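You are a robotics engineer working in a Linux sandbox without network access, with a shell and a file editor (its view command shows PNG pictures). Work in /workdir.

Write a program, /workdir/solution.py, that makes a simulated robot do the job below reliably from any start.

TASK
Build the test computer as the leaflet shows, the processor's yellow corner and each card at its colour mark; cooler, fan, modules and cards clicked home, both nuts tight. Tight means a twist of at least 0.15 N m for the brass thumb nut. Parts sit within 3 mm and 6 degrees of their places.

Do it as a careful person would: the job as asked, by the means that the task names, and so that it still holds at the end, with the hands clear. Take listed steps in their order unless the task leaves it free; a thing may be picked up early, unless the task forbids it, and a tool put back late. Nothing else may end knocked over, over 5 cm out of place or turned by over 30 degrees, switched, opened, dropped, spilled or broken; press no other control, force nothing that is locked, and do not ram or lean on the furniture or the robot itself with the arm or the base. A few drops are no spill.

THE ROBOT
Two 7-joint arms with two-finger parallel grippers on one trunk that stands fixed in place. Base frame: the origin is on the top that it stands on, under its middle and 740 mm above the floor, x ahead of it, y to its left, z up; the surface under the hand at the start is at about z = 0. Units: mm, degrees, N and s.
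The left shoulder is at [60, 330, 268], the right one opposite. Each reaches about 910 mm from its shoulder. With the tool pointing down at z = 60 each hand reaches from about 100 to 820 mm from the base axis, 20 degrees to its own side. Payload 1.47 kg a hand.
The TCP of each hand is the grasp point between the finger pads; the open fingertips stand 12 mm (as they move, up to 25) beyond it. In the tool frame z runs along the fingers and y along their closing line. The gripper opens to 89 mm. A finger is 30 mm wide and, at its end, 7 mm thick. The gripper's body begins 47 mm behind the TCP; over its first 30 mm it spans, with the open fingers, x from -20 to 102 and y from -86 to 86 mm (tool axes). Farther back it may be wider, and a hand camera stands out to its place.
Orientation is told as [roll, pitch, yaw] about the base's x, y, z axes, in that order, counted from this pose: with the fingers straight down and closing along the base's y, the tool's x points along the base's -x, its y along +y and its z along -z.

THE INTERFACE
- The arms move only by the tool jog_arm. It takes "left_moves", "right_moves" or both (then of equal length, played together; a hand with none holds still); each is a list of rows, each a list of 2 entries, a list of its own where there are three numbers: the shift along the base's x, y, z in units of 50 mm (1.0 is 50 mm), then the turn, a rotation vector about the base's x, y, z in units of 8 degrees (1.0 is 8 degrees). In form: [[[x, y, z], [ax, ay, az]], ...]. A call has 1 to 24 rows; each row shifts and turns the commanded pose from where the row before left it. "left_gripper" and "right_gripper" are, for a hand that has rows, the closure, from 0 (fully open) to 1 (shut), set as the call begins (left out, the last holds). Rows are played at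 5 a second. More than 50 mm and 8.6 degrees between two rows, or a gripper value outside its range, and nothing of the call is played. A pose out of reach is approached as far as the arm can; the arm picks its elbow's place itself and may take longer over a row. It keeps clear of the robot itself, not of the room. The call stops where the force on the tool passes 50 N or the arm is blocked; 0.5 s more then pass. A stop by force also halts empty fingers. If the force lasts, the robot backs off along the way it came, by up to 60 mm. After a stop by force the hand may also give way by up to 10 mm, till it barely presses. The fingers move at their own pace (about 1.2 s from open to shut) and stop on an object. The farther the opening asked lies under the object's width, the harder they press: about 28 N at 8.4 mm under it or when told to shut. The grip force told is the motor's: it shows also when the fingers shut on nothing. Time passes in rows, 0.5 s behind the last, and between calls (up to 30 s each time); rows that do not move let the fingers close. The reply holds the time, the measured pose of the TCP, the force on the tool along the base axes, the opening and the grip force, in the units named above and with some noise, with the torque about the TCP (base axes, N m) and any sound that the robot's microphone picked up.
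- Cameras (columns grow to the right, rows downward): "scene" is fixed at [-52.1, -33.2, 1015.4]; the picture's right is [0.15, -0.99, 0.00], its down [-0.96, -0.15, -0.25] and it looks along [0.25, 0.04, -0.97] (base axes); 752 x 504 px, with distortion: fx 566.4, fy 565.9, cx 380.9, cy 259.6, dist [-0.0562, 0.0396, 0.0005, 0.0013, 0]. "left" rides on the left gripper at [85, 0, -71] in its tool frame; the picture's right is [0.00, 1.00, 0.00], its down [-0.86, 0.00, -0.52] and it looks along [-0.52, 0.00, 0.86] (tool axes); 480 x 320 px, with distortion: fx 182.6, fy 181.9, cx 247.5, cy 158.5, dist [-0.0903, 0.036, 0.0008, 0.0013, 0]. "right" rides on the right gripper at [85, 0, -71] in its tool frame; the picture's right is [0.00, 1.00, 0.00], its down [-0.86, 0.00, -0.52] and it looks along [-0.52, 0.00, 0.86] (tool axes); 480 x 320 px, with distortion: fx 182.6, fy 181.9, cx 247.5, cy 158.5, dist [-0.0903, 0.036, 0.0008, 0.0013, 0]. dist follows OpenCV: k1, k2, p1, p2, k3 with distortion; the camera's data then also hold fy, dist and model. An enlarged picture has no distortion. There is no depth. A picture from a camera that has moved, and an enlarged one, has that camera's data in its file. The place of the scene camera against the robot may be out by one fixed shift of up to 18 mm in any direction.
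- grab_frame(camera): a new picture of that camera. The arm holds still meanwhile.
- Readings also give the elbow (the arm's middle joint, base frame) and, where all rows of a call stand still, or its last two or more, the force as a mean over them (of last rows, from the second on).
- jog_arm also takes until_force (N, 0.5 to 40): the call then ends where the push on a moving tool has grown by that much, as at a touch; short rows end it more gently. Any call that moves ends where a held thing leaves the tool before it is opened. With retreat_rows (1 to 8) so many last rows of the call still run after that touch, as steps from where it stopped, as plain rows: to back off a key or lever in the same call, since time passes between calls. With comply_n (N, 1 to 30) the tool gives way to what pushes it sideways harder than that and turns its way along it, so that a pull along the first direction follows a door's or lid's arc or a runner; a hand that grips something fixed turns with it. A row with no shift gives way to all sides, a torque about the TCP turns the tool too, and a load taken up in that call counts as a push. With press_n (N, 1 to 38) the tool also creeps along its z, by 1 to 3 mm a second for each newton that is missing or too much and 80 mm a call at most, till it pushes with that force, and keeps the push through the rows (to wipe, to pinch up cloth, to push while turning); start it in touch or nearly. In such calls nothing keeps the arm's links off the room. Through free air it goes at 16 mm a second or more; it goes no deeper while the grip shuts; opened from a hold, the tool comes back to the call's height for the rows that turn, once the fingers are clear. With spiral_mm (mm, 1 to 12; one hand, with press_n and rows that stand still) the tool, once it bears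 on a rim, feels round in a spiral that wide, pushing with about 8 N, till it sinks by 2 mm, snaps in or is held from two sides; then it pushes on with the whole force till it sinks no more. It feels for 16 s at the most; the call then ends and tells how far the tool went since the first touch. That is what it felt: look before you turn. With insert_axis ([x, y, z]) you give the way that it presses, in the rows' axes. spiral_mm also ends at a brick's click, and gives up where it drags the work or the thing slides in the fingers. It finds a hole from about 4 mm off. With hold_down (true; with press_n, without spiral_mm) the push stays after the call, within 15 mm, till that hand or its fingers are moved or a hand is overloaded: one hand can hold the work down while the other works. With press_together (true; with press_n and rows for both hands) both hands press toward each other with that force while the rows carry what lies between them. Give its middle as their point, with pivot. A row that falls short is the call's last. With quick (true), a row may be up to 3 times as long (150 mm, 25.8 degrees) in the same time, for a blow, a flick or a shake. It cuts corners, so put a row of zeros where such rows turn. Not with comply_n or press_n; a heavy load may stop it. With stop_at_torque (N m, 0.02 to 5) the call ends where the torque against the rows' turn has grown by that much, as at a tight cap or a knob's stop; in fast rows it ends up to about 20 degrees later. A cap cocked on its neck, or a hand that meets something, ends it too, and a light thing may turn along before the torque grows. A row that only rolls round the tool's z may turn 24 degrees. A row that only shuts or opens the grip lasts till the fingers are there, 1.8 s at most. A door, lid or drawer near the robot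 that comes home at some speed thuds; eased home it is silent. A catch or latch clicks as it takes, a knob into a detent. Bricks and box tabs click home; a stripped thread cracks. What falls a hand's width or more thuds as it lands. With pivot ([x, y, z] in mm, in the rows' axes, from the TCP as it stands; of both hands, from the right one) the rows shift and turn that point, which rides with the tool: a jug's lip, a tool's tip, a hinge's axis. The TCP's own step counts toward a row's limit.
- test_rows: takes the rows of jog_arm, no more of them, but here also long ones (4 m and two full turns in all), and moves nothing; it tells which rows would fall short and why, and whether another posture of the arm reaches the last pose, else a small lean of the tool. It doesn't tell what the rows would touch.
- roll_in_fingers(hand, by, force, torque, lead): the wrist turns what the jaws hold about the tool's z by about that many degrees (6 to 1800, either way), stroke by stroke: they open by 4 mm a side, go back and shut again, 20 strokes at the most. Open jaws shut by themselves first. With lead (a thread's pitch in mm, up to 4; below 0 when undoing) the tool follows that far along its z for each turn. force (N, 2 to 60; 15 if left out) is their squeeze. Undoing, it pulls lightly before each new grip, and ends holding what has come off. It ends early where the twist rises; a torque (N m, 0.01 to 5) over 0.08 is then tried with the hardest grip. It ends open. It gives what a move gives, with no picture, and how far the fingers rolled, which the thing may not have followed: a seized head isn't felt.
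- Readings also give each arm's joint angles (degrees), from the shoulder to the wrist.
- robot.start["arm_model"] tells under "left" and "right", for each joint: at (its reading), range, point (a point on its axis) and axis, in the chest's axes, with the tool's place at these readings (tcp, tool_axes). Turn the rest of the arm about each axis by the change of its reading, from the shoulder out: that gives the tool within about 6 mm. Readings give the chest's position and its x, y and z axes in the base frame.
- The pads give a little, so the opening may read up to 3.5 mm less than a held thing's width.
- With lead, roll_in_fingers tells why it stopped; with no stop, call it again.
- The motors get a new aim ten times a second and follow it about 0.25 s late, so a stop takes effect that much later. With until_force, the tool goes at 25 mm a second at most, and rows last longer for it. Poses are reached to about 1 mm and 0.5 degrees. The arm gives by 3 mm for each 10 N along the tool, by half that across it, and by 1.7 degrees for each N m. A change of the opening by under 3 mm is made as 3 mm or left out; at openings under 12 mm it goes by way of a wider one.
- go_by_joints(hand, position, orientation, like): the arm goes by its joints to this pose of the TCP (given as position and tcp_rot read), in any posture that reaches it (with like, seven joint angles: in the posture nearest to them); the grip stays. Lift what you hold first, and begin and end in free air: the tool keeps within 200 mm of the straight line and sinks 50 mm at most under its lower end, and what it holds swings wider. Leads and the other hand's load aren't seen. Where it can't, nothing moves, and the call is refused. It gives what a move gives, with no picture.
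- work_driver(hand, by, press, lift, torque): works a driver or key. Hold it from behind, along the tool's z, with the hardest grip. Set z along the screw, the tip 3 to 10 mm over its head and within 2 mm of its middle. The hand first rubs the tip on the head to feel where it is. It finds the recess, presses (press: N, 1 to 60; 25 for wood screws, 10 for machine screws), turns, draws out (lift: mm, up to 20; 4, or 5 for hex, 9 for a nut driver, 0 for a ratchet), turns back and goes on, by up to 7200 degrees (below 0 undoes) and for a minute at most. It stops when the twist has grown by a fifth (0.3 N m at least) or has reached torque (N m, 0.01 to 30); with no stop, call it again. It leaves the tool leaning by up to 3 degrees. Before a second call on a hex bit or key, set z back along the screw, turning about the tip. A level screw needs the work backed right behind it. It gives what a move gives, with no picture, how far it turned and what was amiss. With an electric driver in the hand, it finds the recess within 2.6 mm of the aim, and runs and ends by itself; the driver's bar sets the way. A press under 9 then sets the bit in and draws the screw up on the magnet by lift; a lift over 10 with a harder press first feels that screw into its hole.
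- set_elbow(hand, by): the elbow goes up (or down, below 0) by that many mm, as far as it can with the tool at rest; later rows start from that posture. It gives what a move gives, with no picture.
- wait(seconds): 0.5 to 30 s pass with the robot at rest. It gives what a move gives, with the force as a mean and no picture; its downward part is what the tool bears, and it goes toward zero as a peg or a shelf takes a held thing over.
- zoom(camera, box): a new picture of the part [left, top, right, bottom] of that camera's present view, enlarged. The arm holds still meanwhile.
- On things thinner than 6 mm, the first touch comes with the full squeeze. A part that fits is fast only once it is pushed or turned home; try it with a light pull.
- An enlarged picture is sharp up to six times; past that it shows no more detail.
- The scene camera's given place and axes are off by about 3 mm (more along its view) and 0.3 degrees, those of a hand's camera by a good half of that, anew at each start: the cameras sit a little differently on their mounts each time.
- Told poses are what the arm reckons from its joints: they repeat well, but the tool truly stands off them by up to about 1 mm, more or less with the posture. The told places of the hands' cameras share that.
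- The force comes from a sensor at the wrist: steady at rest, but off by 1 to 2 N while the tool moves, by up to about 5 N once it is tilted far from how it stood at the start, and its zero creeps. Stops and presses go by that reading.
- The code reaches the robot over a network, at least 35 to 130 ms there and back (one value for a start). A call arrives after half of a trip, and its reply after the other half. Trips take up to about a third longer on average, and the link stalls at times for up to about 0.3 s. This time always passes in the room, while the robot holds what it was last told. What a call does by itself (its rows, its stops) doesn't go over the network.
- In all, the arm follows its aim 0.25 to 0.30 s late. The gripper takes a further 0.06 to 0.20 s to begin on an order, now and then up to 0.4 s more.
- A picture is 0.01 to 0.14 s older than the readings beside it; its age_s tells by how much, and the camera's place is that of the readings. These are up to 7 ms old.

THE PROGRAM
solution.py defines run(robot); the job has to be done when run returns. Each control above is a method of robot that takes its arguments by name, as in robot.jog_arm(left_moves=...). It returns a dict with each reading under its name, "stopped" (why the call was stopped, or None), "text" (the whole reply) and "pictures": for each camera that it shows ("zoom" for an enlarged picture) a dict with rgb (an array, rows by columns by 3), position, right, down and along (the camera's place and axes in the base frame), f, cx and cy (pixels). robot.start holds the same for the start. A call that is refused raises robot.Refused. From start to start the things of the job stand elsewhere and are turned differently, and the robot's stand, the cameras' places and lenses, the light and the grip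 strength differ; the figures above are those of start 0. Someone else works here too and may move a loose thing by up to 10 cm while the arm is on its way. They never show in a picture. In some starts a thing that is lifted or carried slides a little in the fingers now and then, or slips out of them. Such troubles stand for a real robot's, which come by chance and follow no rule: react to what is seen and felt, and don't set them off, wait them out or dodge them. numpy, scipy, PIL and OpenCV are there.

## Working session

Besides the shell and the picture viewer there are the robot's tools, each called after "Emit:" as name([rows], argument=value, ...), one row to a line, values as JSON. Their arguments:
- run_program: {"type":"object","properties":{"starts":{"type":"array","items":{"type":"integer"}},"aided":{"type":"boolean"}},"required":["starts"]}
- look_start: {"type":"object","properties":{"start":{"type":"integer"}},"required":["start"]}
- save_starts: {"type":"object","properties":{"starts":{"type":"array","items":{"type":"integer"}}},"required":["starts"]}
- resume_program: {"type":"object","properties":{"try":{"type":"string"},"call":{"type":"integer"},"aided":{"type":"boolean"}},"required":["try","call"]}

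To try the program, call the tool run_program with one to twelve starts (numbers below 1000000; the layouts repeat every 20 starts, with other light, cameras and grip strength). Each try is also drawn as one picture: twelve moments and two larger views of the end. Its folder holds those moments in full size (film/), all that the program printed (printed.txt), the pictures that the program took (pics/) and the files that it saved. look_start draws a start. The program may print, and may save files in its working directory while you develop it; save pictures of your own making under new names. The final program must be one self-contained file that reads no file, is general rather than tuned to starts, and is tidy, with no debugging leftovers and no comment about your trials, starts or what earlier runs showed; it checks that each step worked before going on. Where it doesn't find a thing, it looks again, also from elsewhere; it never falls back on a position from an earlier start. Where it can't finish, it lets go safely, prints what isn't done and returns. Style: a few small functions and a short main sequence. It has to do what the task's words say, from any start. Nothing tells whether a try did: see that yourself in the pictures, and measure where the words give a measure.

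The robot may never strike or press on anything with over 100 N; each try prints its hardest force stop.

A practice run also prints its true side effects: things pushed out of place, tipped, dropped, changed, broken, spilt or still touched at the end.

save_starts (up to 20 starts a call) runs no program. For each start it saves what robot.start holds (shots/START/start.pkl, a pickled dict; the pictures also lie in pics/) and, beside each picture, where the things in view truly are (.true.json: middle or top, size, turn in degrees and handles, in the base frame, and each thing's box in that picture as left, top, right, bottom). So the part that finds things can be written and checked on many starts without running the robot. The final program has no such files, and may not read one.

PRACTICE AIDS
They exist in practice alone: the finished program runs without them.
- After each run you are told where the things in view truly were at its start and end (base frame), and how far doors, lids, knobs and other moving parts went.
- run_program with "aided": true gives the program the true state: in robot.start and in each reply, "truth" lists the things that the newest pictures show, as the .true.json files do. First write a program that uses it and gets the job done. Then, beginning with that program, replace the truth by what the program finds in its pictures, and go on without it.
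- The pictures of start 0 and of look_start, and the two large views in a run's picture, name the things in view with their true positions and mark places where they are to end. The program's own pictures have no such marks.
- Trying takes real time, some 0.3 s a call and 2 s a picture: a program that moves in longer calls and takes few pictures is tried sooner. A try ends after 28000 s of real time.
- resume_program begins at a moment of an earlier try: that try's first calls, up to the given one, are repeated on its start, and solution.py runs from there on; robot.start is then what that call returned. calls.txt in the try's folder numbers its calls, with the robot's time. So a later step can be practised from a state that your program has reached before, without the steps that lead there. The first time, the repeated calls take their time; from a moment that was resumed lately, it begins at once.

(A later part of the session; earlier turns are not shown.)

```bash
cd /workdir && cat src/d_*.py src/e_*.py
```

```text
# ---------------------------------------------------------------- seeing

def facing(edges, sight):
    """For edges seen along these lines: whether the left face shows, and whether the edge stands out."""
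    along, left, right = ((edges[:, k:k + 3] * sight).sum(1) for k in (3, 6, 9))
    grazed = (np.abs(along) > 0.97) | (right == 0) & (left < 0.2)
    return left > 1e-6, ((left > 1e-6) != (right > 1e-6)) & ~grazed


class View:
    """An enlarged picture with its camera, and the hand that hides part of it."""

    def __init__(self, picture, camera, hand):
        self.rgb = picture['rgb'].astype(np.float32)
        self.f, self.centre = picture['f'], np.array([picture['cx'], picture['cy']])
        self.camera, self.eye, self.hand = camera, camera[:3, 3], hand

    def move(self, change):
        self.camera = change @ self.camera
        self.eye = self.camera[:3, 3]

    def project(self, points):
        local = (points - self.eye) @ self.camera[:3, :3]
        return local[..., :2] / np.maximum(local[..., 2:], 1) * self.f + self.centre

    def ground(self, spots, height):
        """Where the rays through these spots of the picture come down to this height."""
        rays = (spots - self.centre) / self.f @ self.camera[:3, :2].T + self.camera[:3, 2]
        return self.eye + rays * (height - self.eye[2]) / np.minimum(rays[..., 2:], -0.01)

    def cover(self, solids, margin):
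        """A mask of the solids in the picture, grown by so many pixels."""
        mask = np.zeros(self.rgb.shape[:2], np.uint8)
        for pose, boxes in solids:
            for row in boxes:
                corners = apply(pose, skin([row], 1e4))
                if ((corners - self.eye) @ self.camera[:3, 2]).min() > 20:
                    cv2.fillConvexPoly(mask, cv2.convexHull(np.rint(self.project(corners)).astype(np.int32)), 1)
        grow = cv2.dilate if margin > 0 else cv2.erode
        return grow(mask, np.ones((3, 3)), iterations=abs(margin)) > 0

    def colours(self, points):
        u, v = np.rint(self.project(points)).astype(int).clip(0, np.array(self.rgb.shape[1::-1]) - 1).T
        return self.rgb[v, u]

    def shows(self, points, solids):
        spots = self.project(points)
        shown = ((spots > 3) & (spots < np.array(self.rgb.shape[1::-1]) - 4)).all(1)
        shown[shown] = ~hidden_by(solids + self.hand, self.eye, points[shown])
        return shown

    def edges(self, shape, pose, solids):
        """The shape's edges that show here: their points, their normals in the picture, and their signs."""
        points = apply(pose, shape.edges[:, :3])
        sight = unit(apply(inv(pose), self.eye) - shape.edges[:, :3])
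        left, keep = facing(shape.edges, sight)
        keep[keep] = self.shows(points[keep], solids + [(pose, shape.boxes)])
        rows, points = shape.edges[keep], points[keep]
        along = unit(self.project(points + rows[:, 3:6] @ pose[:3, :3].T * 0.1) - self.project(points))
        return rows[:, :3], along[:, ::-1] * (1, -1), rows[:, 12] * np.where(left[keep], 1, -1)

    def nearest_edges(self, spots, normals, signs, reach):
        """For each spot, how far along its normal the picture has a matching edge, and whether it has one."""
        steps = np.arange(-np.ceil(reach) - 3, np.ceil(reach) + 3.1, 0.5)
        sideways = normals[:, None, None, ::-1] * (1, -1) * np.arange(-2, 3)[:, None]
        grid = (spots[:, None, None] + normals[:, None, None] * steps[:, None, None] + sideways).astype(np.float32)
        strips = cv2.remap(self.rgb, grid.reshape(len(spots), -1, 2), None, cv2.INTER_LINEAR,
                           borderMode=cv2.BORDER_REPLICATE).reshape(*grid.shape[:3], 3)
        slopes = 2 * gaussian_filter1d(strips, 1.5, axis=1, order=1)
        slope = slopes.mean(2)
        strength = np.linalg.norm(slope, axis=2) * (slope.sum(2) * signs[:, None] >= 0)
        ragged = np.linalg.norm(slopes.std(2), axis=2)
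        peaks = (strength >= np.roll(strength, 1, 1)) & (strength > np.roll(strength, -1, 1))
        peaks &= (np.abs(steps) <= reach + 0.25) & (strength > FAINT) & (strength > 2 * ragged)
        best = (peaks * np.sqrt(strength) * np.exp(-(steps / reach) ** 2)).argmax(1).clip(1, len(steps) - 2)
        rows = np.arange(len(spots))
        before, at, after = (strength[rows, best + k] for k in (-1, 0, 1))
        return steps[best] + 0.25 * (before - after) / np.minimum(before - 2 * at + after, -1e-6), peaks[rows, best]


FAINT = 3.0
SURE = 0.4    # the share of a thing's edges that must show where it is taken to be
Match = namedtuple('Match', 'pose share least')    # least: the share among those that run in the worst direction
TURNS = np.concatenate([(Rotation.from_euler('z', yaw, degrees=True) * Rotation.create_group('O')).as_matrix()
                        for yaw in range(0, 90, 9)] + [Rotation.random(2500, random_state=0).as_matrix()])


def edge_maps(rgb):
    """Four layers that tell, whatever the contrast, which way the picture's edges run and which side is brighter."""
    smooth = cv2.GaussianBlur(rgb, (0, 0), 0.7)
    gx, gy = cv2.Sobel(smooth, -1, 1, 0) / 8, cv2.Sobel(smooth, -1, 0, 1) / 8
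    xx, xy, yy = (gx * gx).sum(2), (gx * gy).sum(2), (gy * gy).sum(2)
    scale = 2 * cv2.GaussianBlur(xx + yy, (0, 0), 1.6) + FAINT ** 2
    root = np.sqrt(3 * scale)
    return np.dstack([(xx - yy) / scale, 2 * xy / scale, gx.sum(2) / root, gy.sum(2) / root])


def edge_weights(normals, signs):
    """What each of those layers should hold at edges with these normals."""
    x, y = normals.T
    return np.c_[np.c_[x * x - y * y, 2 * x * y] * (signs == 0)[:, None], normals * signs[:, None]].astype(np.float32)


def placed(poses, points):
    return points @ poses[:, :3, :3].transpose(0, 2, 1) + poses[:, None, :3, 3]


class Guess:
    """A pose and how far it may be out: shifts along and turns about the axes of a pivot."""

    def __init__(self, pose, pivot, doubt):
        self.pose, self.pivot, self.doubt = pose, pivot, np.array(doubt, float)

    def changed(self, changes):
        moves = np.tile(np.eye(4), (len(changes), 1, 1))
        moves[:, :3, :3] = Rotation.from_rotvec(changes[:, 3:], degrees=True).as_matrix()
        moves[:, :3, 3] = changes[:, :3]
        return self.pivot @ moves @ (inv(self.pivot) @ self.pose)


def search(shape, views, guess, solids):
    """The change of the guess that lays the shape's edges best on the pictures' edges."""
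    random, doubt, cues = np.random.default_rng(0), guess.doubt, []
    for view in views:
        points, normals, signs = view.edges(shape, guess.pose, solids)
        some = random.permutation(len(points))[:160]
        pixels = view.f / np.linalg.norm(apply(guess.pose, shape.middle) - view.eye)
        cues.append((view, edge_maps(view.rgb), points[some], edge_weights(normals, signs)[some], pixels))
    leaders, count = np.zeros((1, 6)), max(sum(len(cue[2]) for cue in cues), 1)
    for spread in (1, 0.45, 0.2, 0.1, 0.05):
        changes = np.r_[leaders, random.choice(leaders, 2500) + random.normal(size=(2500, 6)) * doubt * spread]
        poses, scores = guess.changed(changes), np.zeros(len(changes))
        for view, maps, points, weights, pixels in cues:
            blur = max(0.5, 0.2 * spread * doubt[:3].max() * pixels)
            u, v = np.rint(view.project(placed(poses, points))).astype(int).T
            layers = cv2.GaussianBlur(maps, (0, 0), blur)[v.clip(0, len(maps) - 1), u.clip(0, maps.shape[1] - 1)]
            scores += np.einsum('pnk,pk->n', layers, weights) * np.hypot(1, blur / 1.3) / count
        order = np.argsort(0.008 * ((changes / doubt) ** 2).sum(1) - scores)
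        leaders = changes[order[:round(10 + 50 * spread)]]
    return leaders[0]


def polish(shape, views, guess, solids, change):
    """Draws the shape's edges onto the nearest ones in the pictures; tells what it found."""
    stiffness = guess.doubt ** -2
    for reach in (3, 2, 1.5, 1.5):
        poses = guess.changed(change + np.r_[np.zeros((1, 6)), 0.01 * np.eye(6)])
        slopes, misses, seen = np.zeros((0, 6)), np.zeros(0), np.zeros(0, bool)
        for view in views:
            points, normals, signs = view.edges(shape, poses[0], solids)
            if len(points):
                spots = view.project(placed(poses, points))
                miss, found = view.nearest_edges(spots[0], normals, signs, reach)
                slopes = np.r_[slopes, ((spots[1:] - spots[0]) * normals).sum(2).T / 0.01]
                misses, seen = np.r_[misses, miss], np.r_[seen, found]
        step = np.zeros(6)
        for _ in range(5):
            weighted = slopes.T * seen / (1 + ((misses - slopes @ step) / (0.3 * reach)) ** 2) / (1 + len(seen) / 40)
            step = np.linalg.solve(weighted @ slopes + np.diag(stiffness), weighted @ misses - stiffness * change)
        change = change + step
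    seen &= np.abs(misses - slopes @ step) < 1
    shifts = slopes[:, :2]
    least = eigh(shifts[seen].T @ shifts[seen], shifts.T @ shifts + 10 * np.eye(2), eigvals_only=True)[0]
    return Match(guess.changed(change[None])[0], seen.sum() / max(len(seen), 25), least)


def fit(shape, views, guess, solids):
    starts = np.zeros(6), search(shape, views, guess, solids)
    return max((polish(shape, views, guess, solids, start) for start in starts), key=lambda match: match.share)


def contrast(view, shape, pose):
    """How little the colours within the shape's outline have in common with those round it, from 0 to 1."""
    logs = np.log(view.rgb + 30)
    colours = np.dstack([logs.mean(2) * 0.75 - 3.4, np.diff(logs)])
    hull = cv2.convexHull(np.rint(view.project(apply(pose, shape.hull))).astype(np.int32))
    outside = cv2.fillConvexPoly(np.ones(logs.shape[:2], np.uint8), hull, 0)
    away = cv2.distanceTransform(outside, cv2.DIST_L2, 3)
    regions = view.cover([(pose, shape.boxes)], -1), (away > 1.5) & (away < 2.5 + 0.1 * np.sqrt((outside == 0).sum()))
    counts = [np.histogramdd(colours[region], 24, [(-0.9, 0.9)] * 3)[0] / max(region.sum(), 1) for region in regions]
    return 1 - np.minimum(*(gaussian_filter(count, 0.6) for count in counts)).sum()


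def coarse_maps(view, blur):
    """The directions of the picture's edges, at a scale of so many pixels, with little regard to soft shadows."""
    logs = 180 * np.log(view.rgb + 30)
    maps = sum(edge_maps(cv2.GaussianBlur(picture, (0, 0), blur / 3) - 0.7 * cv2.GaussianBlur(picture, (0, 0), 3 * blur))
               for picture in (view.rgb, logs - logs.mean(2, keepdims=True)))
    return cv2.GaussianBlur(maps[..., :2], (0, 0), 0.8 * blur)


def likely_poses(shape, view, place, reach):
    """For standing, leaning, lying and overturned, the poses within reach of the place that suit the picture best."""
    pixels = view.f / np.linalg.norm(place - view.eye)
    blur = max(shape.radius * pixels / 16, 1)
    maps, steps = coarse_maps(view, blur), np.arange(-reach * pixels, reach * pixels, 1.5 * blur)
    shifts = np.stack(np.meshgrid(steps, steps), -1).reshape(-1, 2)
    edges, found = np.random.default_rng(0).permutation(shape.edges)[:300], []
    for turn in TURNS:
        rows = edges[facing(edges, unit((view.eye - place) @ turn + shape.middle - edges[:, :3]))[1]]
        points = (rows[:, :3] - shape.middle) @ turn.T + place
        spots = view.project(points)
        x, y = unit(view.project(points + rows[:, 3:6] @ turn.T * 0.1) - spots).T
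        ways = np.c_[y * y - x * x, -2 * x * y]
        ways /= 1 + ways @ ways.mean(0, keepdims=True).T    # rare directions count for more
        layers = cv2.remap(maps, (spots + shifts[:, None]).astype(np.float32), None, cv2.INTER_NEAREST)
        scores = layers.reshape(len(shifts), -1) @ ways.ravel() / np.sqrt((ways ** 2).sum() + 10)
        found.append((scores.max(), shifts[scores.argmax()], turn))
    found.sort(key=lambda entry: -entry[0])
    for low, high in itertools.pairwise((0, 5, 30, 75, 105, 175, 181)):
        taken = []
        for _, shift, turn in found:
            axes = turn[:, 2] if shape is NUT else turn
            if low <= tilt_of(turn) < high and len(taken) < 4 and all(np.abs(axes - old).max() > 0.3 for old in taken):
                taken.append(axes)
                pose = frame(view.ground(view.project(place) + shift, place[2]) - turn @ shape.middle)
                pose[:3, :3] = turn
                yield pose


# ---------------------------------------------------------------- moving

CEILING = 128    # nothing on the table but the leaflet reaches this height
OPEN = 89
TOO_TIGHT = -4   # the least margin that an arm can work with
TABLE = (np.eye(4), box((-300, 900), (-900, 900), (-100, 0))[None])
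LOW_AIR = (np.eye(4), box((-300, 900), (-900, 900), (-100, CEILING))[None])
STILL = [[0, 0, 0], [0, 0, 0]]


def camera_of(picture):
    camera = frame(picture['position'])
    camera[:3, :3] = np.c_[picture['right'], picture['down'], picture['along']]
    return camera


def above(tool, part=None, place=None):
    """The tool's pose at the height where it, and a part at this place in it, hang clear of everything."""
    points = np.r_[skin(hand_boxes(18), 200), apply(place, part.shape.skin) if part else np.zeros((0, 3))]
    return raised(tool, CEILING + 15 - apply(tool, points)[:, 2].min())


class Arm:
    def __init__(self, robot, side, room):
        self.robot, self.side, self.room = robot, side, room
        self.chain, self.sounds = Chain(robot.start, side), ''
        self.read(robot.start)
        self.pose[:3, :3] = self.chain.tcp[:3, :3]
        self.aim, self.lens = self.pose, robot.start['pictures'][side]
        self.told_mount = self.mount = inv(self.pose) @ camera_of(self.lens)

    def read(self, reply):
        self.reply, self.gap = reply, reply[self.side + '_finger_gap']
        self.sounds += ''.join(line for line in reply['text'].splitlines() if line.startswith('heard'))
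        self.joints = np.array(reply[self.side + '_joint angles'])
        self.force = np.array(reply[self.side + '_contact_force'])
        turn = Rotation.from_euler('xyz', reply[self.side + '_tcp_rot'], degrees=True)
        self.pose = frame(reply[self.side + '_position'], turn.as_rotvec(degrees=True)) @ DOWN

    def call(self, control, **arguments):
        self.read(getattr(self.robot, control)(**arguments))
        return self.reply['stopped']

    def play(self, rows, gap=None, **options):
        if gap is not None:
            options[self.side + '_gripper'] = float(np.clip(1 - gap / OPEN, 0, 1))
        return self.call('jog_arm', **{self.side + '_moves': rows}, **options)

    def jog(self, goal, pace=30, **options):
        """Goes straight to the goal, pace mm to a row; tells why it stopped, if it did."""
        shift, turn = goal[:3, 3] - self.aim[:3, 3], turn_between(self.aim, goal)
        count = int(np.clip(max(np.linalg.norm(shift) / pace, np.linalg.norm(turn) / 6) + 1, 1, 22))
        stopped = self.play([[list(shift / count / 50), list(turn / count / 8)]] * count + [STILL] * 2, **options)
        self.aim = self.pose if stopped else goal
        return stopped

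    def glide(self, goal, pace=30, within=1.2, **options):
        """Goes straight to the goal, and corrects till the hand is within so many mm of it."""
        for _ in range(5):
            if self.jog(goal, pace, **options):
                raise Trouble(f'the {self.side} hand met something')
            miss = np.linalg.norm(self.pose[:3, 3] - goal[:3, 3])
            if miss < within and np.linalg.norm(turn_between(self.pose, goal)) < 0.5:
                return
            self.aim = self.pose
        if miss > within + 1.5:
            raise Trouble(f'the {self.side} hand was held up')

    def touch(self, goal, force=4):
        """Goes slowly toward the goal till something pushes back; tells how far above the goal it ended."""
        self.jog(goal, 2, until_force=force)
        return self.pose[2, 3] - goal[2, 3]

    def yield_through(self, rows, **options):
        """Plays rows in which the hand gives way to what it touches."""
        stopped = self.play(rows, **options)
        self.aim = self.pose
        return stopped

    def twist(self, angle, **options):
        """Turns the hand clockwise with what it grips; tells whether the torque stopped it almost at once."""
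        start, count = self.pose, int(angle / 6)
        stopped = self.yield_through([[[0, 0, 0], [0, 0, -angle / count / 8]]] * count, comply_n=1.5, **options)
        return 'torque' in (stopped or '') and np.linalg.norm(turn_between(start, self.pose)) < 20

    def rise(self):
        """Goes straight up, gently at first, till the fingers and what they hold are clear of everything."""
        top = above(self.aim, self.load(), self.load() and self.load().place)
        if top[2, 3] > self.aim[2, 3] + 5:
            self.jog(backed(self.aim, min(20, top[2, 3] - self.aim[2, 3])), 6)
            self.glide(frame(self.aim[:3, 3] * (1, 1, 0) - top[:3, 3] * (1, 1, 0)) @ top, within=3)

    def grip(self, gap):
        self.play([STILL] * int(4 + abs(gap - self.gap) / 12), gap)

    def bear_down(self, force, floor, rock=0):
        """Pushes down, ever harder up to this force, till a click is heard or the hand is at the floor.

        The hand rocks by so many mm along its x. The push slants toward the shoulder, since the loaded arm bends
        away from it, and gives way to what pushes it sideways. It ends early if the hand skids. The push stays.
        """
        start, unloaded, push = self.pose[:3, 3], self.force, np.zeros(3)
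        inward = unit((self.chain.points[0] - start) * (1, 1, 0))
        swing = np.diff(np.sin(np.linspace(0, 2 * np.pi, 9)))[:, None] * rock * unit(self.pose[:3, 0] * (1, 1, 0))
        while push[2] < force and self.pose[2, 3] > floor and not self.clicked():
            shift = 3 * (0.4 * inward - UP) + 0.35 * push * (1, 1, 0)
            stopped = self.play([[list(row / 50), [0, 0, 0]] for row in shift / 8 + swing] + [STILL] * 2)
            self.aim, push = self.pose if stopped else frame(shift) @ self.aim, self.force - unloaded
            if stopped or np.linalg.norm((self.pose[:3, 3] - start)[:2]) > 4:
                return

    def ease(self):
        """Takes the strain off the hand where it stands."""
        self.jog(self.pose, 3)

    def clicked(self):
        return max(self.sounds.rfind('snap'), self.sounds.rfind('click')) > self.sounds.rfind('pop')

    def load(self):
        return next((thing for thing in self.room.things if thing.base is self), None)

    def margins(self, joints, solids):
        """How much room each posture leaves the arm, in mm beyond what it needs."""
        chain, other = self.chain, self.room.other(self)
        balls, links = chain.balls(joints), (chain.owner > 0) & (chain.owner < 6)
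        return np.min([chain.own_clearance(balls) - 15, 3 * (chain.slack(joints) - 4),
                       ball_gaps(balls, chain.radii, other.chain.balls(other.joints[None]), chain.radii) - 15,
                       (balls[..., 1] - chain.radii).min(1) - WALL_Y,
                       (distance_to(solids, balls[:, links]) - chain.radii[links]).min(1) - 10], 0)

    def follow(self, joints, poses):
        """Where these postures end as the hand goes through the poses, and their least margins on the way."""
        margins, solids = np.full(len(joints), 35.), [TABLE, STAND, self.room.leaflet] + self.room.solids()[:1]
        for pose in poses:
            joints, reached = self.chain.solve(pose, joints, 10)
            bent = np.minimum(joints[:, 3] - 35, joints[:, 5] - 15)
            margins = np.min([margins, self.margins(joints, solids), 2 * bent, np.where(reached, 35, -1e3)], 0)
        return joints, margins

    def posture_for(self, poses):
        """The posture at the first pose from which the hand best goes through the others, and its margin."""
        joints = self.chain.postures(poses[-1])
        if not len(joints):
            return None, -1e3
        joints, margins = self.follow(joints, poses[::-1])
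        best = (margins - 0.04 * np.abs(joints[:, 2]) - 0.01 * np.abs(joints - self.joints).sum(1)).argmax()
        return joints[best], margins[best]

    def route(self, posture):
        """Postures on the way to this one, between which the joints can turn evenly without touching anything."""
        load, solids = self.load(), [LOW_AIR, self.room.leaflet]
        points = skin(hand_boxes(self.gap), 60)
        if load:
            points = np.r_[points, apply(load.place, skin(load.shape.boxes, 60))]

        def room_along(*stops):
            path = np.concatenate([np.linspace(a, b, int(np.abs(b - a).max() / 6) + 2) for a, b in zip(stops, stops[1:])])
            room = np.minimum(self.margins(path, solids), distance_to(solids, placed(self.chain.tools(path), points)).min(1))
            return room.min() - min(room[0] - 2, room[-1] - 2, 8)

        if room_along(self.joints, posture) >= 0:
            return [posture]
        random = np.random.default_rng(0)
        for spread in np.linspace(5, 45, 240):
            middle = np.linspace(self.joints, posture, 3 + (spread > 15))[1:-1]
            stops = middle + (0, -0.5 * spread, 0, -0.5 * spread, 0, 0, 0) + random.normal(size=middle.shape) * spread * 0.6
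            if self.margins(stops, solids).min() > 8 and room_along(self.joints, *stops, posture) >= 0:
                return [*stops, posture]
        raise Trouble(f'the {self.side} arm has no free way')

    def travel(self, posture, goal):
        """Goes through the free air above the work to this posture, which has the hand at the goal."""
        stops, steps = [self.joints] + self.route(posture), []
        for a, b in zip(stops, stops[1:]):
            steps.extend(np.linspace(a, b, int((np.abs(b - a) / (60, 40, 60, 40, 60, 40, 150)).max()) + 2)[1:])
        for like, pose in zip(steps, [*self.chain.tools(np.array(steps))[:-1], goal]):
            angles = Rotation.from_matrix((pose @ DOWN)[:3, :3]).as_euler('xyz', degrees=True)
            stopped = self.call('go_by_joints', hand=self.side, position=list(pose[:3, 3]), orientation=list(angles),
                                like=list(like))
            self.aim = self.pose if stopped else pose
            if stopped:
                raise Trouble(f'the {self.side} arm was stopped on its way')

    def go(self, goal):
        posture, margin = self.posture_for([goal])
        if margin < 0:
            raise Trouble(f'the {self.side} arm cannot get there')
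        self.travel(posture, goal)

    def park(self):
        place = upright(345, -350 * self.chain.mirror, 500, 180) @ DOWN
        if np.abs(self.aim - place).max() > 1e-6:
            self.go(place)

    def look(self, point, span):
        """An enlarged picture that shows about span mm to either side of the point."""
        x, y, depth = apply(inv(self.pose @ self.mount), point)
        half = np.clip(self.lens['f'] * span / depth, 27, 159) * np.array([1.5, 1])
        bend = 1 - 0.06 * min((x * x + y * y) / depth ** 2, 1)
        middle = np.array([x, y]) / depth * bend * self.lens['f'] + (self.lens['cx'], self.lens['cy'])
        middle = np.clip(middle, half, (480, 320) - half)
        picture = self.robot.zoom(camera=self.side, box=[*(middle - half), *(middle + half)])['pictures']['zoom']
        self.pose = camera_of(picture) @ inv(self.told_mount)
        return View(picture, self.pose @ self.mount, [(self.pose, hand_boxes(self.gap))])

    def look_twice(self, point, *spans):
        """For each span, two views of the point from either side of where the hand is."""
        pairs = [[self.aim @ frame((0, aside, 0)) for aside in pair] for pair in ((-25, 25), (-40, 0), (40, 0))]
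        views = []
        for pose in max(pairs, key=lambda pair: min(self.follow(self.joints[None], pair)[1][0], 10)):
            self.glide(pose, within=3)
            views.append([self.look(point, span) for span in spans])
        return list(zip(*views))

    def calibrate(self):
        """Finds the camera's true place on the hand from its view of the open fingers."""
        views = [self.look(apply(self.pose, (0, y, 0)), 22) for y in (-47, 47)]
        for view in views:
            view.hand = []
        seen, share, _ = fit(FINGERS, views, Guess(self.pose, self.pose, (2, 2, 2, 0.2, 0.02, 0.2)), [])
        if share > 0.7:
            self.mount = inv(seen) @ self.pose @ self.mount
```

```bash
cd /workdir && cat src/f_*.py src/g_*.py
```

```text
# ---------------------------------------------------------------- the things of the job

NOWHERE = upright(0, 0, -2000)
STROKE = 120    # how far the wrist turns a nut at a time


class Thing:
    """A thing with its place on what carries it: another thing, a hand, or None for the room."""

    def __init__(self, name, shape, base=None, place=NOWHERE):
        self.name, self.shape, self.base, self.place = name, shape, base, place

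    @property
    def pose(self):
        return self.place if self.base is None else self.base.pose @ self.place

    @property
    def middle(self):
        return apply(self.pose, self.shape.middle)

    @property
    def found(self):
        return self.pose[2, 3] > -1000

    def set(self, pose, base):
        self.base, self.place = base, pose if base is None else inv(base.pose) @ pose


@dataclass
class Kind:
    shape: Shape
    width: float        # between the fingers
    tips: tuple         # heights on the part for the fingertips, the firmest first
    grip_yaws: tuple
    pitch: int          # how far the hand may lean about its closing line
    seat_yaws: tuple    # the turns in which it fits
    entry: float        # from first touching its seat to home
    force: float = 0    # the most that it may take to click home

    def __post_init__(self):
        self.is_board = self.width < 4
        self.opening = self.width + (17 if self.shape is CARD else 10)

    def grips(self):
        """The tool's poses in which the part can be fitted, each after its worth."""
        for tips, yaw, pitch in itertools.product(self.tips, self.grip_yaws, range(-self.pitch, self.pitch + 1, 10)):
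            pads = upright(0, 0, tips + 13 * abs(np.sin(np.radians(pitch))), yaw) @ DOWN @ frame(turn=(0, pitch, 0))
            yield 80 - 0.5 * abs(pitch) - 20 * self.tips.index(tips), pads @ frame((0, 0, -fingertip(self.width)))


KINDS = {'processor': Kind(PROCESSOR, 45, (-2.5, -0.5), (0, 180), 0, (0,), 6),
         'cooler': Kind(COOLER, 52, (3, 12), (0, 180), 20, (0, 180), 9, 30),
         'fan': Kind(FAN, 50, (1.5, 5), (0, 90, 180, 270), 20, (0, 90, 180, 270), 7.5, 30),
         'regulator': Kind(REGULATOR, 1.6, (-16, -9), (90, 270), 30, (0,), 7, 22),
         'memory module': Kind(MEMORY, 3.6, (-22, -17), (90, 270), 30, (-90, 90), 6, 22),
         'card': Kind(CARD, 1.6, (-16, -11), (90, 270), 30, (0,), 9, 22),
         'clamp bar': Kind(BAR, 14, (1,), (0, 180), 20, (0, 180), 19.5),
         'nut': Kind(NUT, 24, (1, 5.5), range(0, 360, 30), 0, range(0, 360, 30), 12)}


class Part(Thing):
    def __init__(self, kind, seat, holder=None, home=NOWHERE):
        super().__init__(kind, KINDS[kind].shape, holder, home)
        self.kind, self.seat, self.done, self.last_seen = KINDS[kind], seat, False, None

    @property
    def foot(self):
        return upright(0, 0, self.shape.skin[:, 2].min() + 3)

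    @property
    def gripped_pose(self):
        """Its pose once the fingers have shut on it: a board that leans in its slot stands up."""
        foot = self.pose @ self.foot
        return upright(*foot[:3, 3], yaw_of(foot)) @ inv(self.foot) if self.kind.is_board else self.pose

    def lose(self):
        self.last_seen = self.middle if self.found else self.last_seen
        self.set(NOWHERE, None)


class Room:
    def __init__(self, robot):
        self.robot, self.chassis = robot, Thing('chassis', CHASSIS)
        chips, cards = self.holders = Thing('chip holder', CHIP_HOLDER), Thing('card holder', CARD_HOLDER)
        self.parts = [
            Part('processor', (*SOCKET, 24), chips, upright(-60, -10, 20)),
            Part('cooler', (*SOCKET, 28.5), chips, upright(-45, 62, 21)),
            Part('fan', (*SOCKET, 58.3), chips, upright(12, -10, 14)),
            Part('regulator', (*REGULATOR_SLOT, 59), chips, upright(70, 58, 54)),
            *(Part('memory module', (*slot, 48), chips, upright(-35, y, 43.3, -90))
              for slot, y in zip(MEMORY_SLOTS, (-66, -98))),
            *(Part('card', seat, cards, upright(x, -8.5, 84.3)) for seat, x in zip(CARD_SEATS, (-75, -30, 15))),
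            Part('clamp bar', (*np.mean(STUDS, 0), 98.2), cards, upright(70, -3, 19, 90)),
            *(Part('nut', (*stud, 106)) for stud in STUDS)]
        self.things = [self.chassis, *self.holders, *self.parts]
        self.arms = [Arm(robot, side, self) for side in ('right', 'left')]
        self.marks, self.before = {}, {}    # the card seat for each colour; each hand's last wide view
        self.put_leaflet(420, 0)

    def put_leaflet(self, front, yaw):
        self.leaflet = upright(front, 0, 0, yaw) @ frame(turn=(0, 26, 0)), box((0, 200), (-330, 420), (0, 300))[None]

    def other(self, arm):
        return self.arms[arm is self.arms[0]]

    def solids(self, *without):
        return [(thing.pose, thing.shape.boxes) for thing in self.things if thing.found and thing not in without]

    def hand_room(self, tool, gap, part):
        """How far a hand that has come down to this pose keeps from everything but the part."""
        boxes, way = hand_boxes(gap), [backed(tool, distance) for distance in (0, 15, 30, 50)]
        points = np.concatenate([apply(pose, skin(boxes, 12)) for pose in way[::2]])
        others = np.concatenate([apply(thing.pose, thing.shape.skin) for thing in self.things if thing is not part])
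        others = others[(np.linalg.norm(others - tool[:3, 3], axis=1) < 170) & (others[:, 2] > points[:, 2].min() - 8)]
        solids = near(self.solids(part) + [TABLE, STAND, self.leaflet], tool[:3, 3], 200)
        return min(distance_to(solids, points).min(), distance_to([(pose, boxes) for pose in way], others).min(initial=99))


def approach(room, arm, part, pose, grip, turns=()):
    """How much room the arm has to hold the part at this pose, and to turn it so; and the posture to come from."""
    tool = pose @ grip
    way = [above(backed(tool, 50), part, inv(grip)), backed(tool, 50), tool]
    posture, margin = arm.posture_for(way + [pose @ upright(0, 0, 0, turn) @ grip for turn in turns])
    if margin > TOO_TIGHT:
        margin = min(margin, 5 + 10 * room.hand_room(tool, part.kind.width + 10, part))
    return margin, posture


def best_seat(room, arm, part, grip):
    """The room that the arm has at the seat, the posture to come from, and the part's pose on the chassis."""
    best = -1e4, None, None
    for yaw in part.kind.seat_yaws:
        seat, turns = upright(*part.seat, yaw), (-STROKE / 2, -STROKE) if part.shape is NUT else ()
        margin, posture = approach(room, arm, part, room.chassis.pose @ seat, grip, turns)
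        best = max(best, (margin, posture, seat), key=by_worth)
        if margin > 30:
            break
    return best


# ---------------------------------------------------------------- finding the things

MAP = np.dstack(np.mgrid[0:620:4, -600:600:4]).astype(float)    # places on the table
GREEN, BLUE = (100, 175), (185, 230)                            # hues
LIKELY = 0.1                                                    # how surely a loose part must be recognised


def measure(room, thing, views, doubt, pivot=None):
    """Corrects the thing's pose from the views; tells whether it was there."""
    pivot = frame(thing.middle) if pivot is None else pivot
    match = fit(thing.shape, views, Guess(thing.pose, pivot, doubt), room.solids(thing))
    if match.share > SURE:
        thing.set(match.pose, thing.base)
    return match.share > SURE


def measure_waiting(room, part, views, doubt):
    """Measures a part that waits to be picked; a board may lean either way in its slot."""
    if part.kind.is_board and part.base:
        return measure(room, part, views, (doubt / 1.5, doubt / 1.5, 0.3, 0.2, 3, doubt / 3), part.pose @ part.foot)
    return measure(room, part, views, (doubt, doubt, 0.3, 0.3, 0.3, doubt))


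def overlook(room):
    """Parks the arms and takes a wide view from each."""
    for thing in room.chassis, *room.holders:
        if thing.found:
            thing.place = upright(*thing.place[:2, 3], 0, yaw_of(thing.place))
    for arm in sorted(room.arms, key=lambda arm: arm.pose[1, 3] * arm.chain.mirror):
        arm.park()
    return {arm: arm.look((300, -170 * arm.chain.mirror, 0), 290) for arm in room.arms}


def nearest_first(room, point):
    return sorted(room.arms, key=lambda arm: np.linalg.norm(arm.pose[:3, 3] - point))


def balanced(view):
    """The view's picture without its colour cast, taking the table for grey."""
    return (view.rgb * 128 / np.median(view.rgb, (0, 1))).astype(np.float32)


def has_hue(rgb, hues):
    hue, saturation, _ = cv2.split(cv2.cvtColor(rgb, cv2.COLOR_RGB2HSV))
    return (hues[0] < hue) & (hue < hues[1]) & (saturation > 0.15)


def mapped(view, picture, height):
    """A picture of the view laid out on the map, as if all that it shows were at this height."""
    spots = view.project(np.dstack([MAP, np.full(MAP.shape[:2], height)])).astype(np.float32)
    return cv2.remap(picture.astype(np.float32), spots, None, cv2.INTER_LINEAR)


def rectangles(views, hues, plate, count):
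    """Poses in which a plate, given as a box, best covers what has these hues."""
    mask = np.max([mapped(view, has_hue(balanced(view), hues), plate[2] + plate[5]) for view in views], 0)
    around, scores = np.dstack(np.mgrid[-180:181:4, -180:181:4]), []
    for yaw in range(0, 180, 3):
        out = (np.abs(around @ upright(0, 0, 0, yaw)[:2, :2]) - plate[3:5]).max(2)
        scores.append(cv2.filter2D(mask, -1, 2. * (out < 0) - (out < 12), borderType=cv2.BORDER_CONSTANT))
    scores = np.array(scores)
    for _ in range(count):
        turn, *cell = np.unravel_index(scores.argmax(), scores.shape)
        scores[:, np.linalg.norm(MAP - MAP[*cell], axis=2) < 170] = 0
        for quarter in range(4):
            yield upright(*MAP[*cell], 0, 3 * turn + 90 * quarter) @ frame(-plate[:3] * (1, 1, 0))


def locate(room, thing, wide):
    """Finds the chassis or a holder, where it was or else by its colour; gives the view that shows it."""
    def check(doubt):
        view = nearest_first(room, thing.middle)[0].look(thing.pose[:3, 3], 170)
        return measure(room, thing, [view], doubt) and measure(room, thing, [view], (1, 1, 0.3, 0.1, 0.1, 0.5))

    if thing.found and check((3, 3, 0.3, 0.1, 0.1, 1.5)):
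        return
    loaded = Shape(thing.shape.boxes, [thing.shape.edges] + [
        turned(part.shape.edges[::3], part.place) for part in room.parts if part.base is thing])
    plate = (GREEN, CHASSIS.boxes[1], 1) if thing is room.chassis else (BLUE, thing.shape.boxes[0], 2)
    matches = [fit(loaded, [wide[nearest_first(room, pose[:3, 3])[0]]], Guess(pose, pose, (6, 6, 0.3, 0.1, 0.1, 3)), [])
               for pose in rectangles(wide.values(), *plate)]
    thing.place = max(matches, key=lambda match: match.share).pose
    if not check((3, 3, 0.3, 0.1, 0.1, 1.5)):
        thing.place = NOWHERE
        raise Trouble(f'the {thing.name} is not to be seen')


def sharp(view):
    """Where the view has clear edges."""
    smooth = np.log(cv2.GaussianBlur(balanced(view), (0, 0), 0.8) + 20)
    return cv2.morphologyEx(smooth, cv2.MORPH_GRADIENT, np.ones((3, 3))).max(2) > 0.2


def locate_leaflet(room, wide):
    """Takes the nearest long edge across the far side of the table for the leaflet's foot."""
    edges = np.max([mapped(view, sharp(view) & ~view.cover(room.solids(), 6), 0) for view in wide.values()], 0)
    points, lines = MAP[(edges > 0.3) & (MAP[..., 0] > 360)], [(600, 0, 0)]
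    for yaw in range(-10, 11):
        counts = np.bincount((points @ (1, np.tan(np.radians(yaw))) // 4).astype(int))
        lines += [(4 * k, yaw, counts[k]) for k in np.flatnonzero(counts > 45)[:3]]
    nearest = min(lines)[0]
    room.put_leaflet(*max((line for line in lines if line[0] < nearest + 30), key=lambda line: line[2] - line[0] / 2)[:2])


def main_colour(views, points, solids):
    """Which of red, green and blue (0, 1 or 2) the points show most."""
    colours = np.concatenate([view.colours(points[view.shows(points, solids)]) for view in views])
    if len(colours) < 3:
        raise Trouble('a colour is not to be seen')
    return np.median(colours - colours.mean(1, keepdims=True), 0).argmax()


def read_marks(room):
    middles = [apply(room.chassis.pose, (*mark.mean(0), 15.5)) for mark in MARKS]
    views = [arm.look(middles[1], 150) for arm in room.arms]
    for view in views:
        seen = fit(CHASSIS, [view], Guess(room.chassis.pose, room.chassis.pose, (3, 3, 0.3, 0.1, 0.1, 0.5)), [])
        view.move(room.chassis.pose @ inv(seen.pose))
    spread = np.c_[np.r_[circle(0, 0, 2), circle(0, 0, 4)], np.zeros(24)]
    marks = {main_colour(views, middle + spread, room.solids()): seat for middle, seat in zip(middles, CARD_SEATS)}
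    if len(marks) < 3:
        raise Trouble('the colour marks cannot be told apart')
    room.marks = marks


def changes(view, before):
    """Where the view differs from an earlier one from about the same place."""
    spots = np.dstack(np.meshgrid(*map(np.arange, view.rgb.shape[1::-1])))
    source = before.project(view.ground(spots, 15)).astype(np.float32)
    now, then = (np.log(cv2.GaussianBlur(rgb, (0, 0), 0.7) + 30) for rgb in (
        balanced(view), cv2.remap(balanced(before), source, None, cv2.INTER_LINEAR, borderMode=cv2.BORDER_REPLICATE)))
    return np.maximum(now - cv2.dilate(then, np.ones((3, 3))), cv2.erode(then, np.ones((3, 3))) - now).max(2) > 0.15


def unexplained(room, view, before):
    """Where the view shows something that is not accounted for."""
    odd = sharp(view) & ~view.cover(room.solids() + COLUMNS + [STAND, room.leaflet], 3)
    for holder in room.holders:
        bare = view.cover([(holder.pose, holder.shape.boxes[:1])], -3) & ~view.cover(room.solids(holder), 5)
        odd |= bare & ~has_hue(cv2.GaussianBlur(balanced(view), (0, 0), 1), BLUE)
    if before:
        odd |= changes(view, before) & view.cover(room.solids(), 3)
    filled = cv2.morphologyEx(odd.astype(np.uint8), cv2.MORPH_CLOSE, np.ones((5, 5)))
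    return cv2.morphologyEx(filled, cv2.MORPH_OPEN, np.ones((5, 5)))


def suspects(room, view, before):
    """The places and radii of the things in the view that are not accounted for."""
    blobs = cv2.dilate(unexplained(room, view, before), np.ones((7, 7)))
    for contour in cv2.findContours(blobs, cv2.RETR_EXTERNAL, cv2.CHAIN_APPROX_SIMPLE)[0]:
        middle, radius = cv2.minEnclosingCircle(view.ground(contour[:, 0], 15)[:, :2].astype(np.float32))
        if 0 < middle[0] < 600 and abs(middle[1]) < 520:
            yield np.r_[middle, 15], radius - 6


def recognise(room, part, views, place):
    """How surely the part lies near the place, in any way, from 0 to 1; and its likeliest pose."""
    shape, solids, slack = part.shape, room.solids(part), 1 + part.shape.radius / 15

    def refit(pose, views):
        pivot = frame(apply(pose, shape.middle) - views[0].eye) @ views[0].camera
        pose, share, least = fit(shape, views, Guess(pose, pivot, (slack, slack, 6, 7, 7, 7)), solids)
        usual = 1 if tilt_of(pose) < 25 or shape is NUT else 0.85
        return usual * (share + least) / 2 * np.mean([contrast(view, shape, pose) for view in views]) ** 2, pose

    rough = sorted((refit(pose, views[:1]) for pose in likely_poses(shape, views[0], place, 5 + 7 * slack)), key=by_worth)
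    return max((refit(pose, views) for _, pose in rough[-8:]), key=by_worth)


def put_at_rest(room, part, pose, view):
    """Takes this for the loose part's pose: on what lies under it, and the right way round of those that look alike."""
    middle = apply(pose, part.shape.middle)
    if part.shape is BAR and tilt_of(pose) > 90:
        pose = pose @ frame((0, 0, 8), (180, 0, 0))
    if tilt_of(pose) < 7:
        pose = upright(*middle, yaw_of(pose)) @ frame(-part.shape.middle)
    points, away = apply(pose, part.shape.hull), unit(middle - view.eye)
    steps, solids = np.arange(-12, 12, 0.25), near(room.solids(part) + [TABLE], middle, part.shape.radius + 15)
    gaps = np.array([distance_to(solids, points + step * away).min() for step in steps])
    part.set(frame(steps[(np.abs(gaps) + 0.1 * np.abs(steps)).argmin()] * away) @ pose, None)
    if part.shape is NUT:
        part.place = part.pose @ upright(0, 0, 0, np.degrees(np.arctan2(pose[2, 1], pose[2, 0])))
    if part.shape is PROCESSOR and tilt_of(pose) < 60:
        part.place = part.pose @ upright(0, 0, 0, 90 * yellow_corner(part, view))


def yellow_corner(part, view):
    """By how many quarter turns the processor's yellow corner is off the one where it is taken to be."""
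    patch = np.c_[circle(-17.3, -17.3, 1.2), np.full(12, 2.6)]
    corners = [view.colours(apply(part.pose @ upright(0, 0, 0, 90 * k), patch)) for k in range(4)]
    return np.argmax([np.median(colours[:, 1] - colours[:, 2]) for colours in corners])


def search_from(room, part, wide, before):
    """Looks closer at what these wide views show, the likeliest first; tells whether the part is there."""
    last, places = room.holders[0].middle if part.last_seen is None else part.last_seen, []
    for arm, view in wide.items():
        for place, radius in suspects(room, view, before.get(arm)):
            size = np.exp(-abs(np.log(max(radius, 1) / part.shape.radius)))
            far = np.linalg.norm(place - last) / 2 + np.linalg.norm(place - view.eye)
            if size > 0.35:
                places.append((far - 400 * size, min(1.5 * size, 1), arm, place))
    best = LIKELY, None, None
    for _, size, arm, place in sorted(places, key=by_worth)[:8]:
        view = arm.look(place, max(85, part.shape.radius + 25))
        worth, pose = recognise(room, part, [view], place)
        best = max(best, (worth * size, pose, view), key=by_worth)
        if best[0] > 0.35:
            break
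    if best[2]:
        put_at_rest(room, part, *best[1:])
    return part.found


def search_elsewhere(room, part):
    """Looks for the part from other places than where the arms are parked."""
    for arm, (x, y) in itertools.product(room.arms, ((300, 0), (380, -200), (380, 200), (480, -60))):
        try:
            arm.go(upright(x, y * arm.chain.mirror, 420, 180) @ DOWN)
        except Trouble:
            continue
        found = search_from(room, part, {arm: arm.look(arm.pose[:3, 3] * (0.85, 1, 0), 290)}, {})
        arm.park()
        if found:
            return
    raise Trouble('it is not to be seen')


def survey(room):
    """Finds the chassis, the holders, the leaflet and the parts that wait to be fitted."""
    for arm in room.arms:
        if arm.mount is arm.told_mount and arm.gap > OPEN - 1:
            arm.calibrate()
    wide = overlook(room)
    for thing in room.chassis, *room.holders:
        locate(room, thing, wide)
    locate_leaflet(room, wide)
    if not room.marks:
        read_marks(room)
    waiting = [part for part in room.parts if part.base not in (room.chassis, *room.arms)]
    for part in waiting:
        if not part.found or not any(is_there(room, arm, part) for arm in nearest_first(room, part.middle)):
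            part.lose()
    for part in sorted(waiting, key=lambda part: (part.shape is NUT, part.shape is COOLER)):
        if not part.found:
            search_from(room, part, wide, room.before)


def is_there(room, arm, part):
    view = arm.look(part.middle, max(85, part.shape.radius + 25))
    if not measure_waiting(room, part, [view], 3):
        return False
    if part.shape is PROCESSOR and yellow_corner(part, view):
        put_at_rest(room, part, part.pose, view)
    return True


def inspect(room, part):
    """Finds out from close by just how a loose part lies."""
    def choices():
        for arm, yaw, back in itertools.product(room.arms, range(0, 360, 45), (30, -40)):
            hover = upright(*part.middle[:2], 175 + part.shape.radius, yaw) @ DOWN @ frame((back, 0, 0))
            posture, margin = arm.posture_for([hover])
            yield margin + back / 10 - np.abs(hover - arm.pose)[:2].sum() / 100, arm, hover, posture

    worth, arm, hover, posture = max(choices(), key=by_worth)
    if worth < -20:
        raise Trouble('it is out of reach')
    arm.travel(posture, hover)
    arm.grip(OPEN)
    views, = arm.look_twice(part.middle, part.shape.radius + 30)
    worth, pose = recognise(room, part, views, part.middle)
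    if worth < LIKELY:
        raise Trouble('it is not where it was')
    put_at_rest(room, part, pose, views[0])
```

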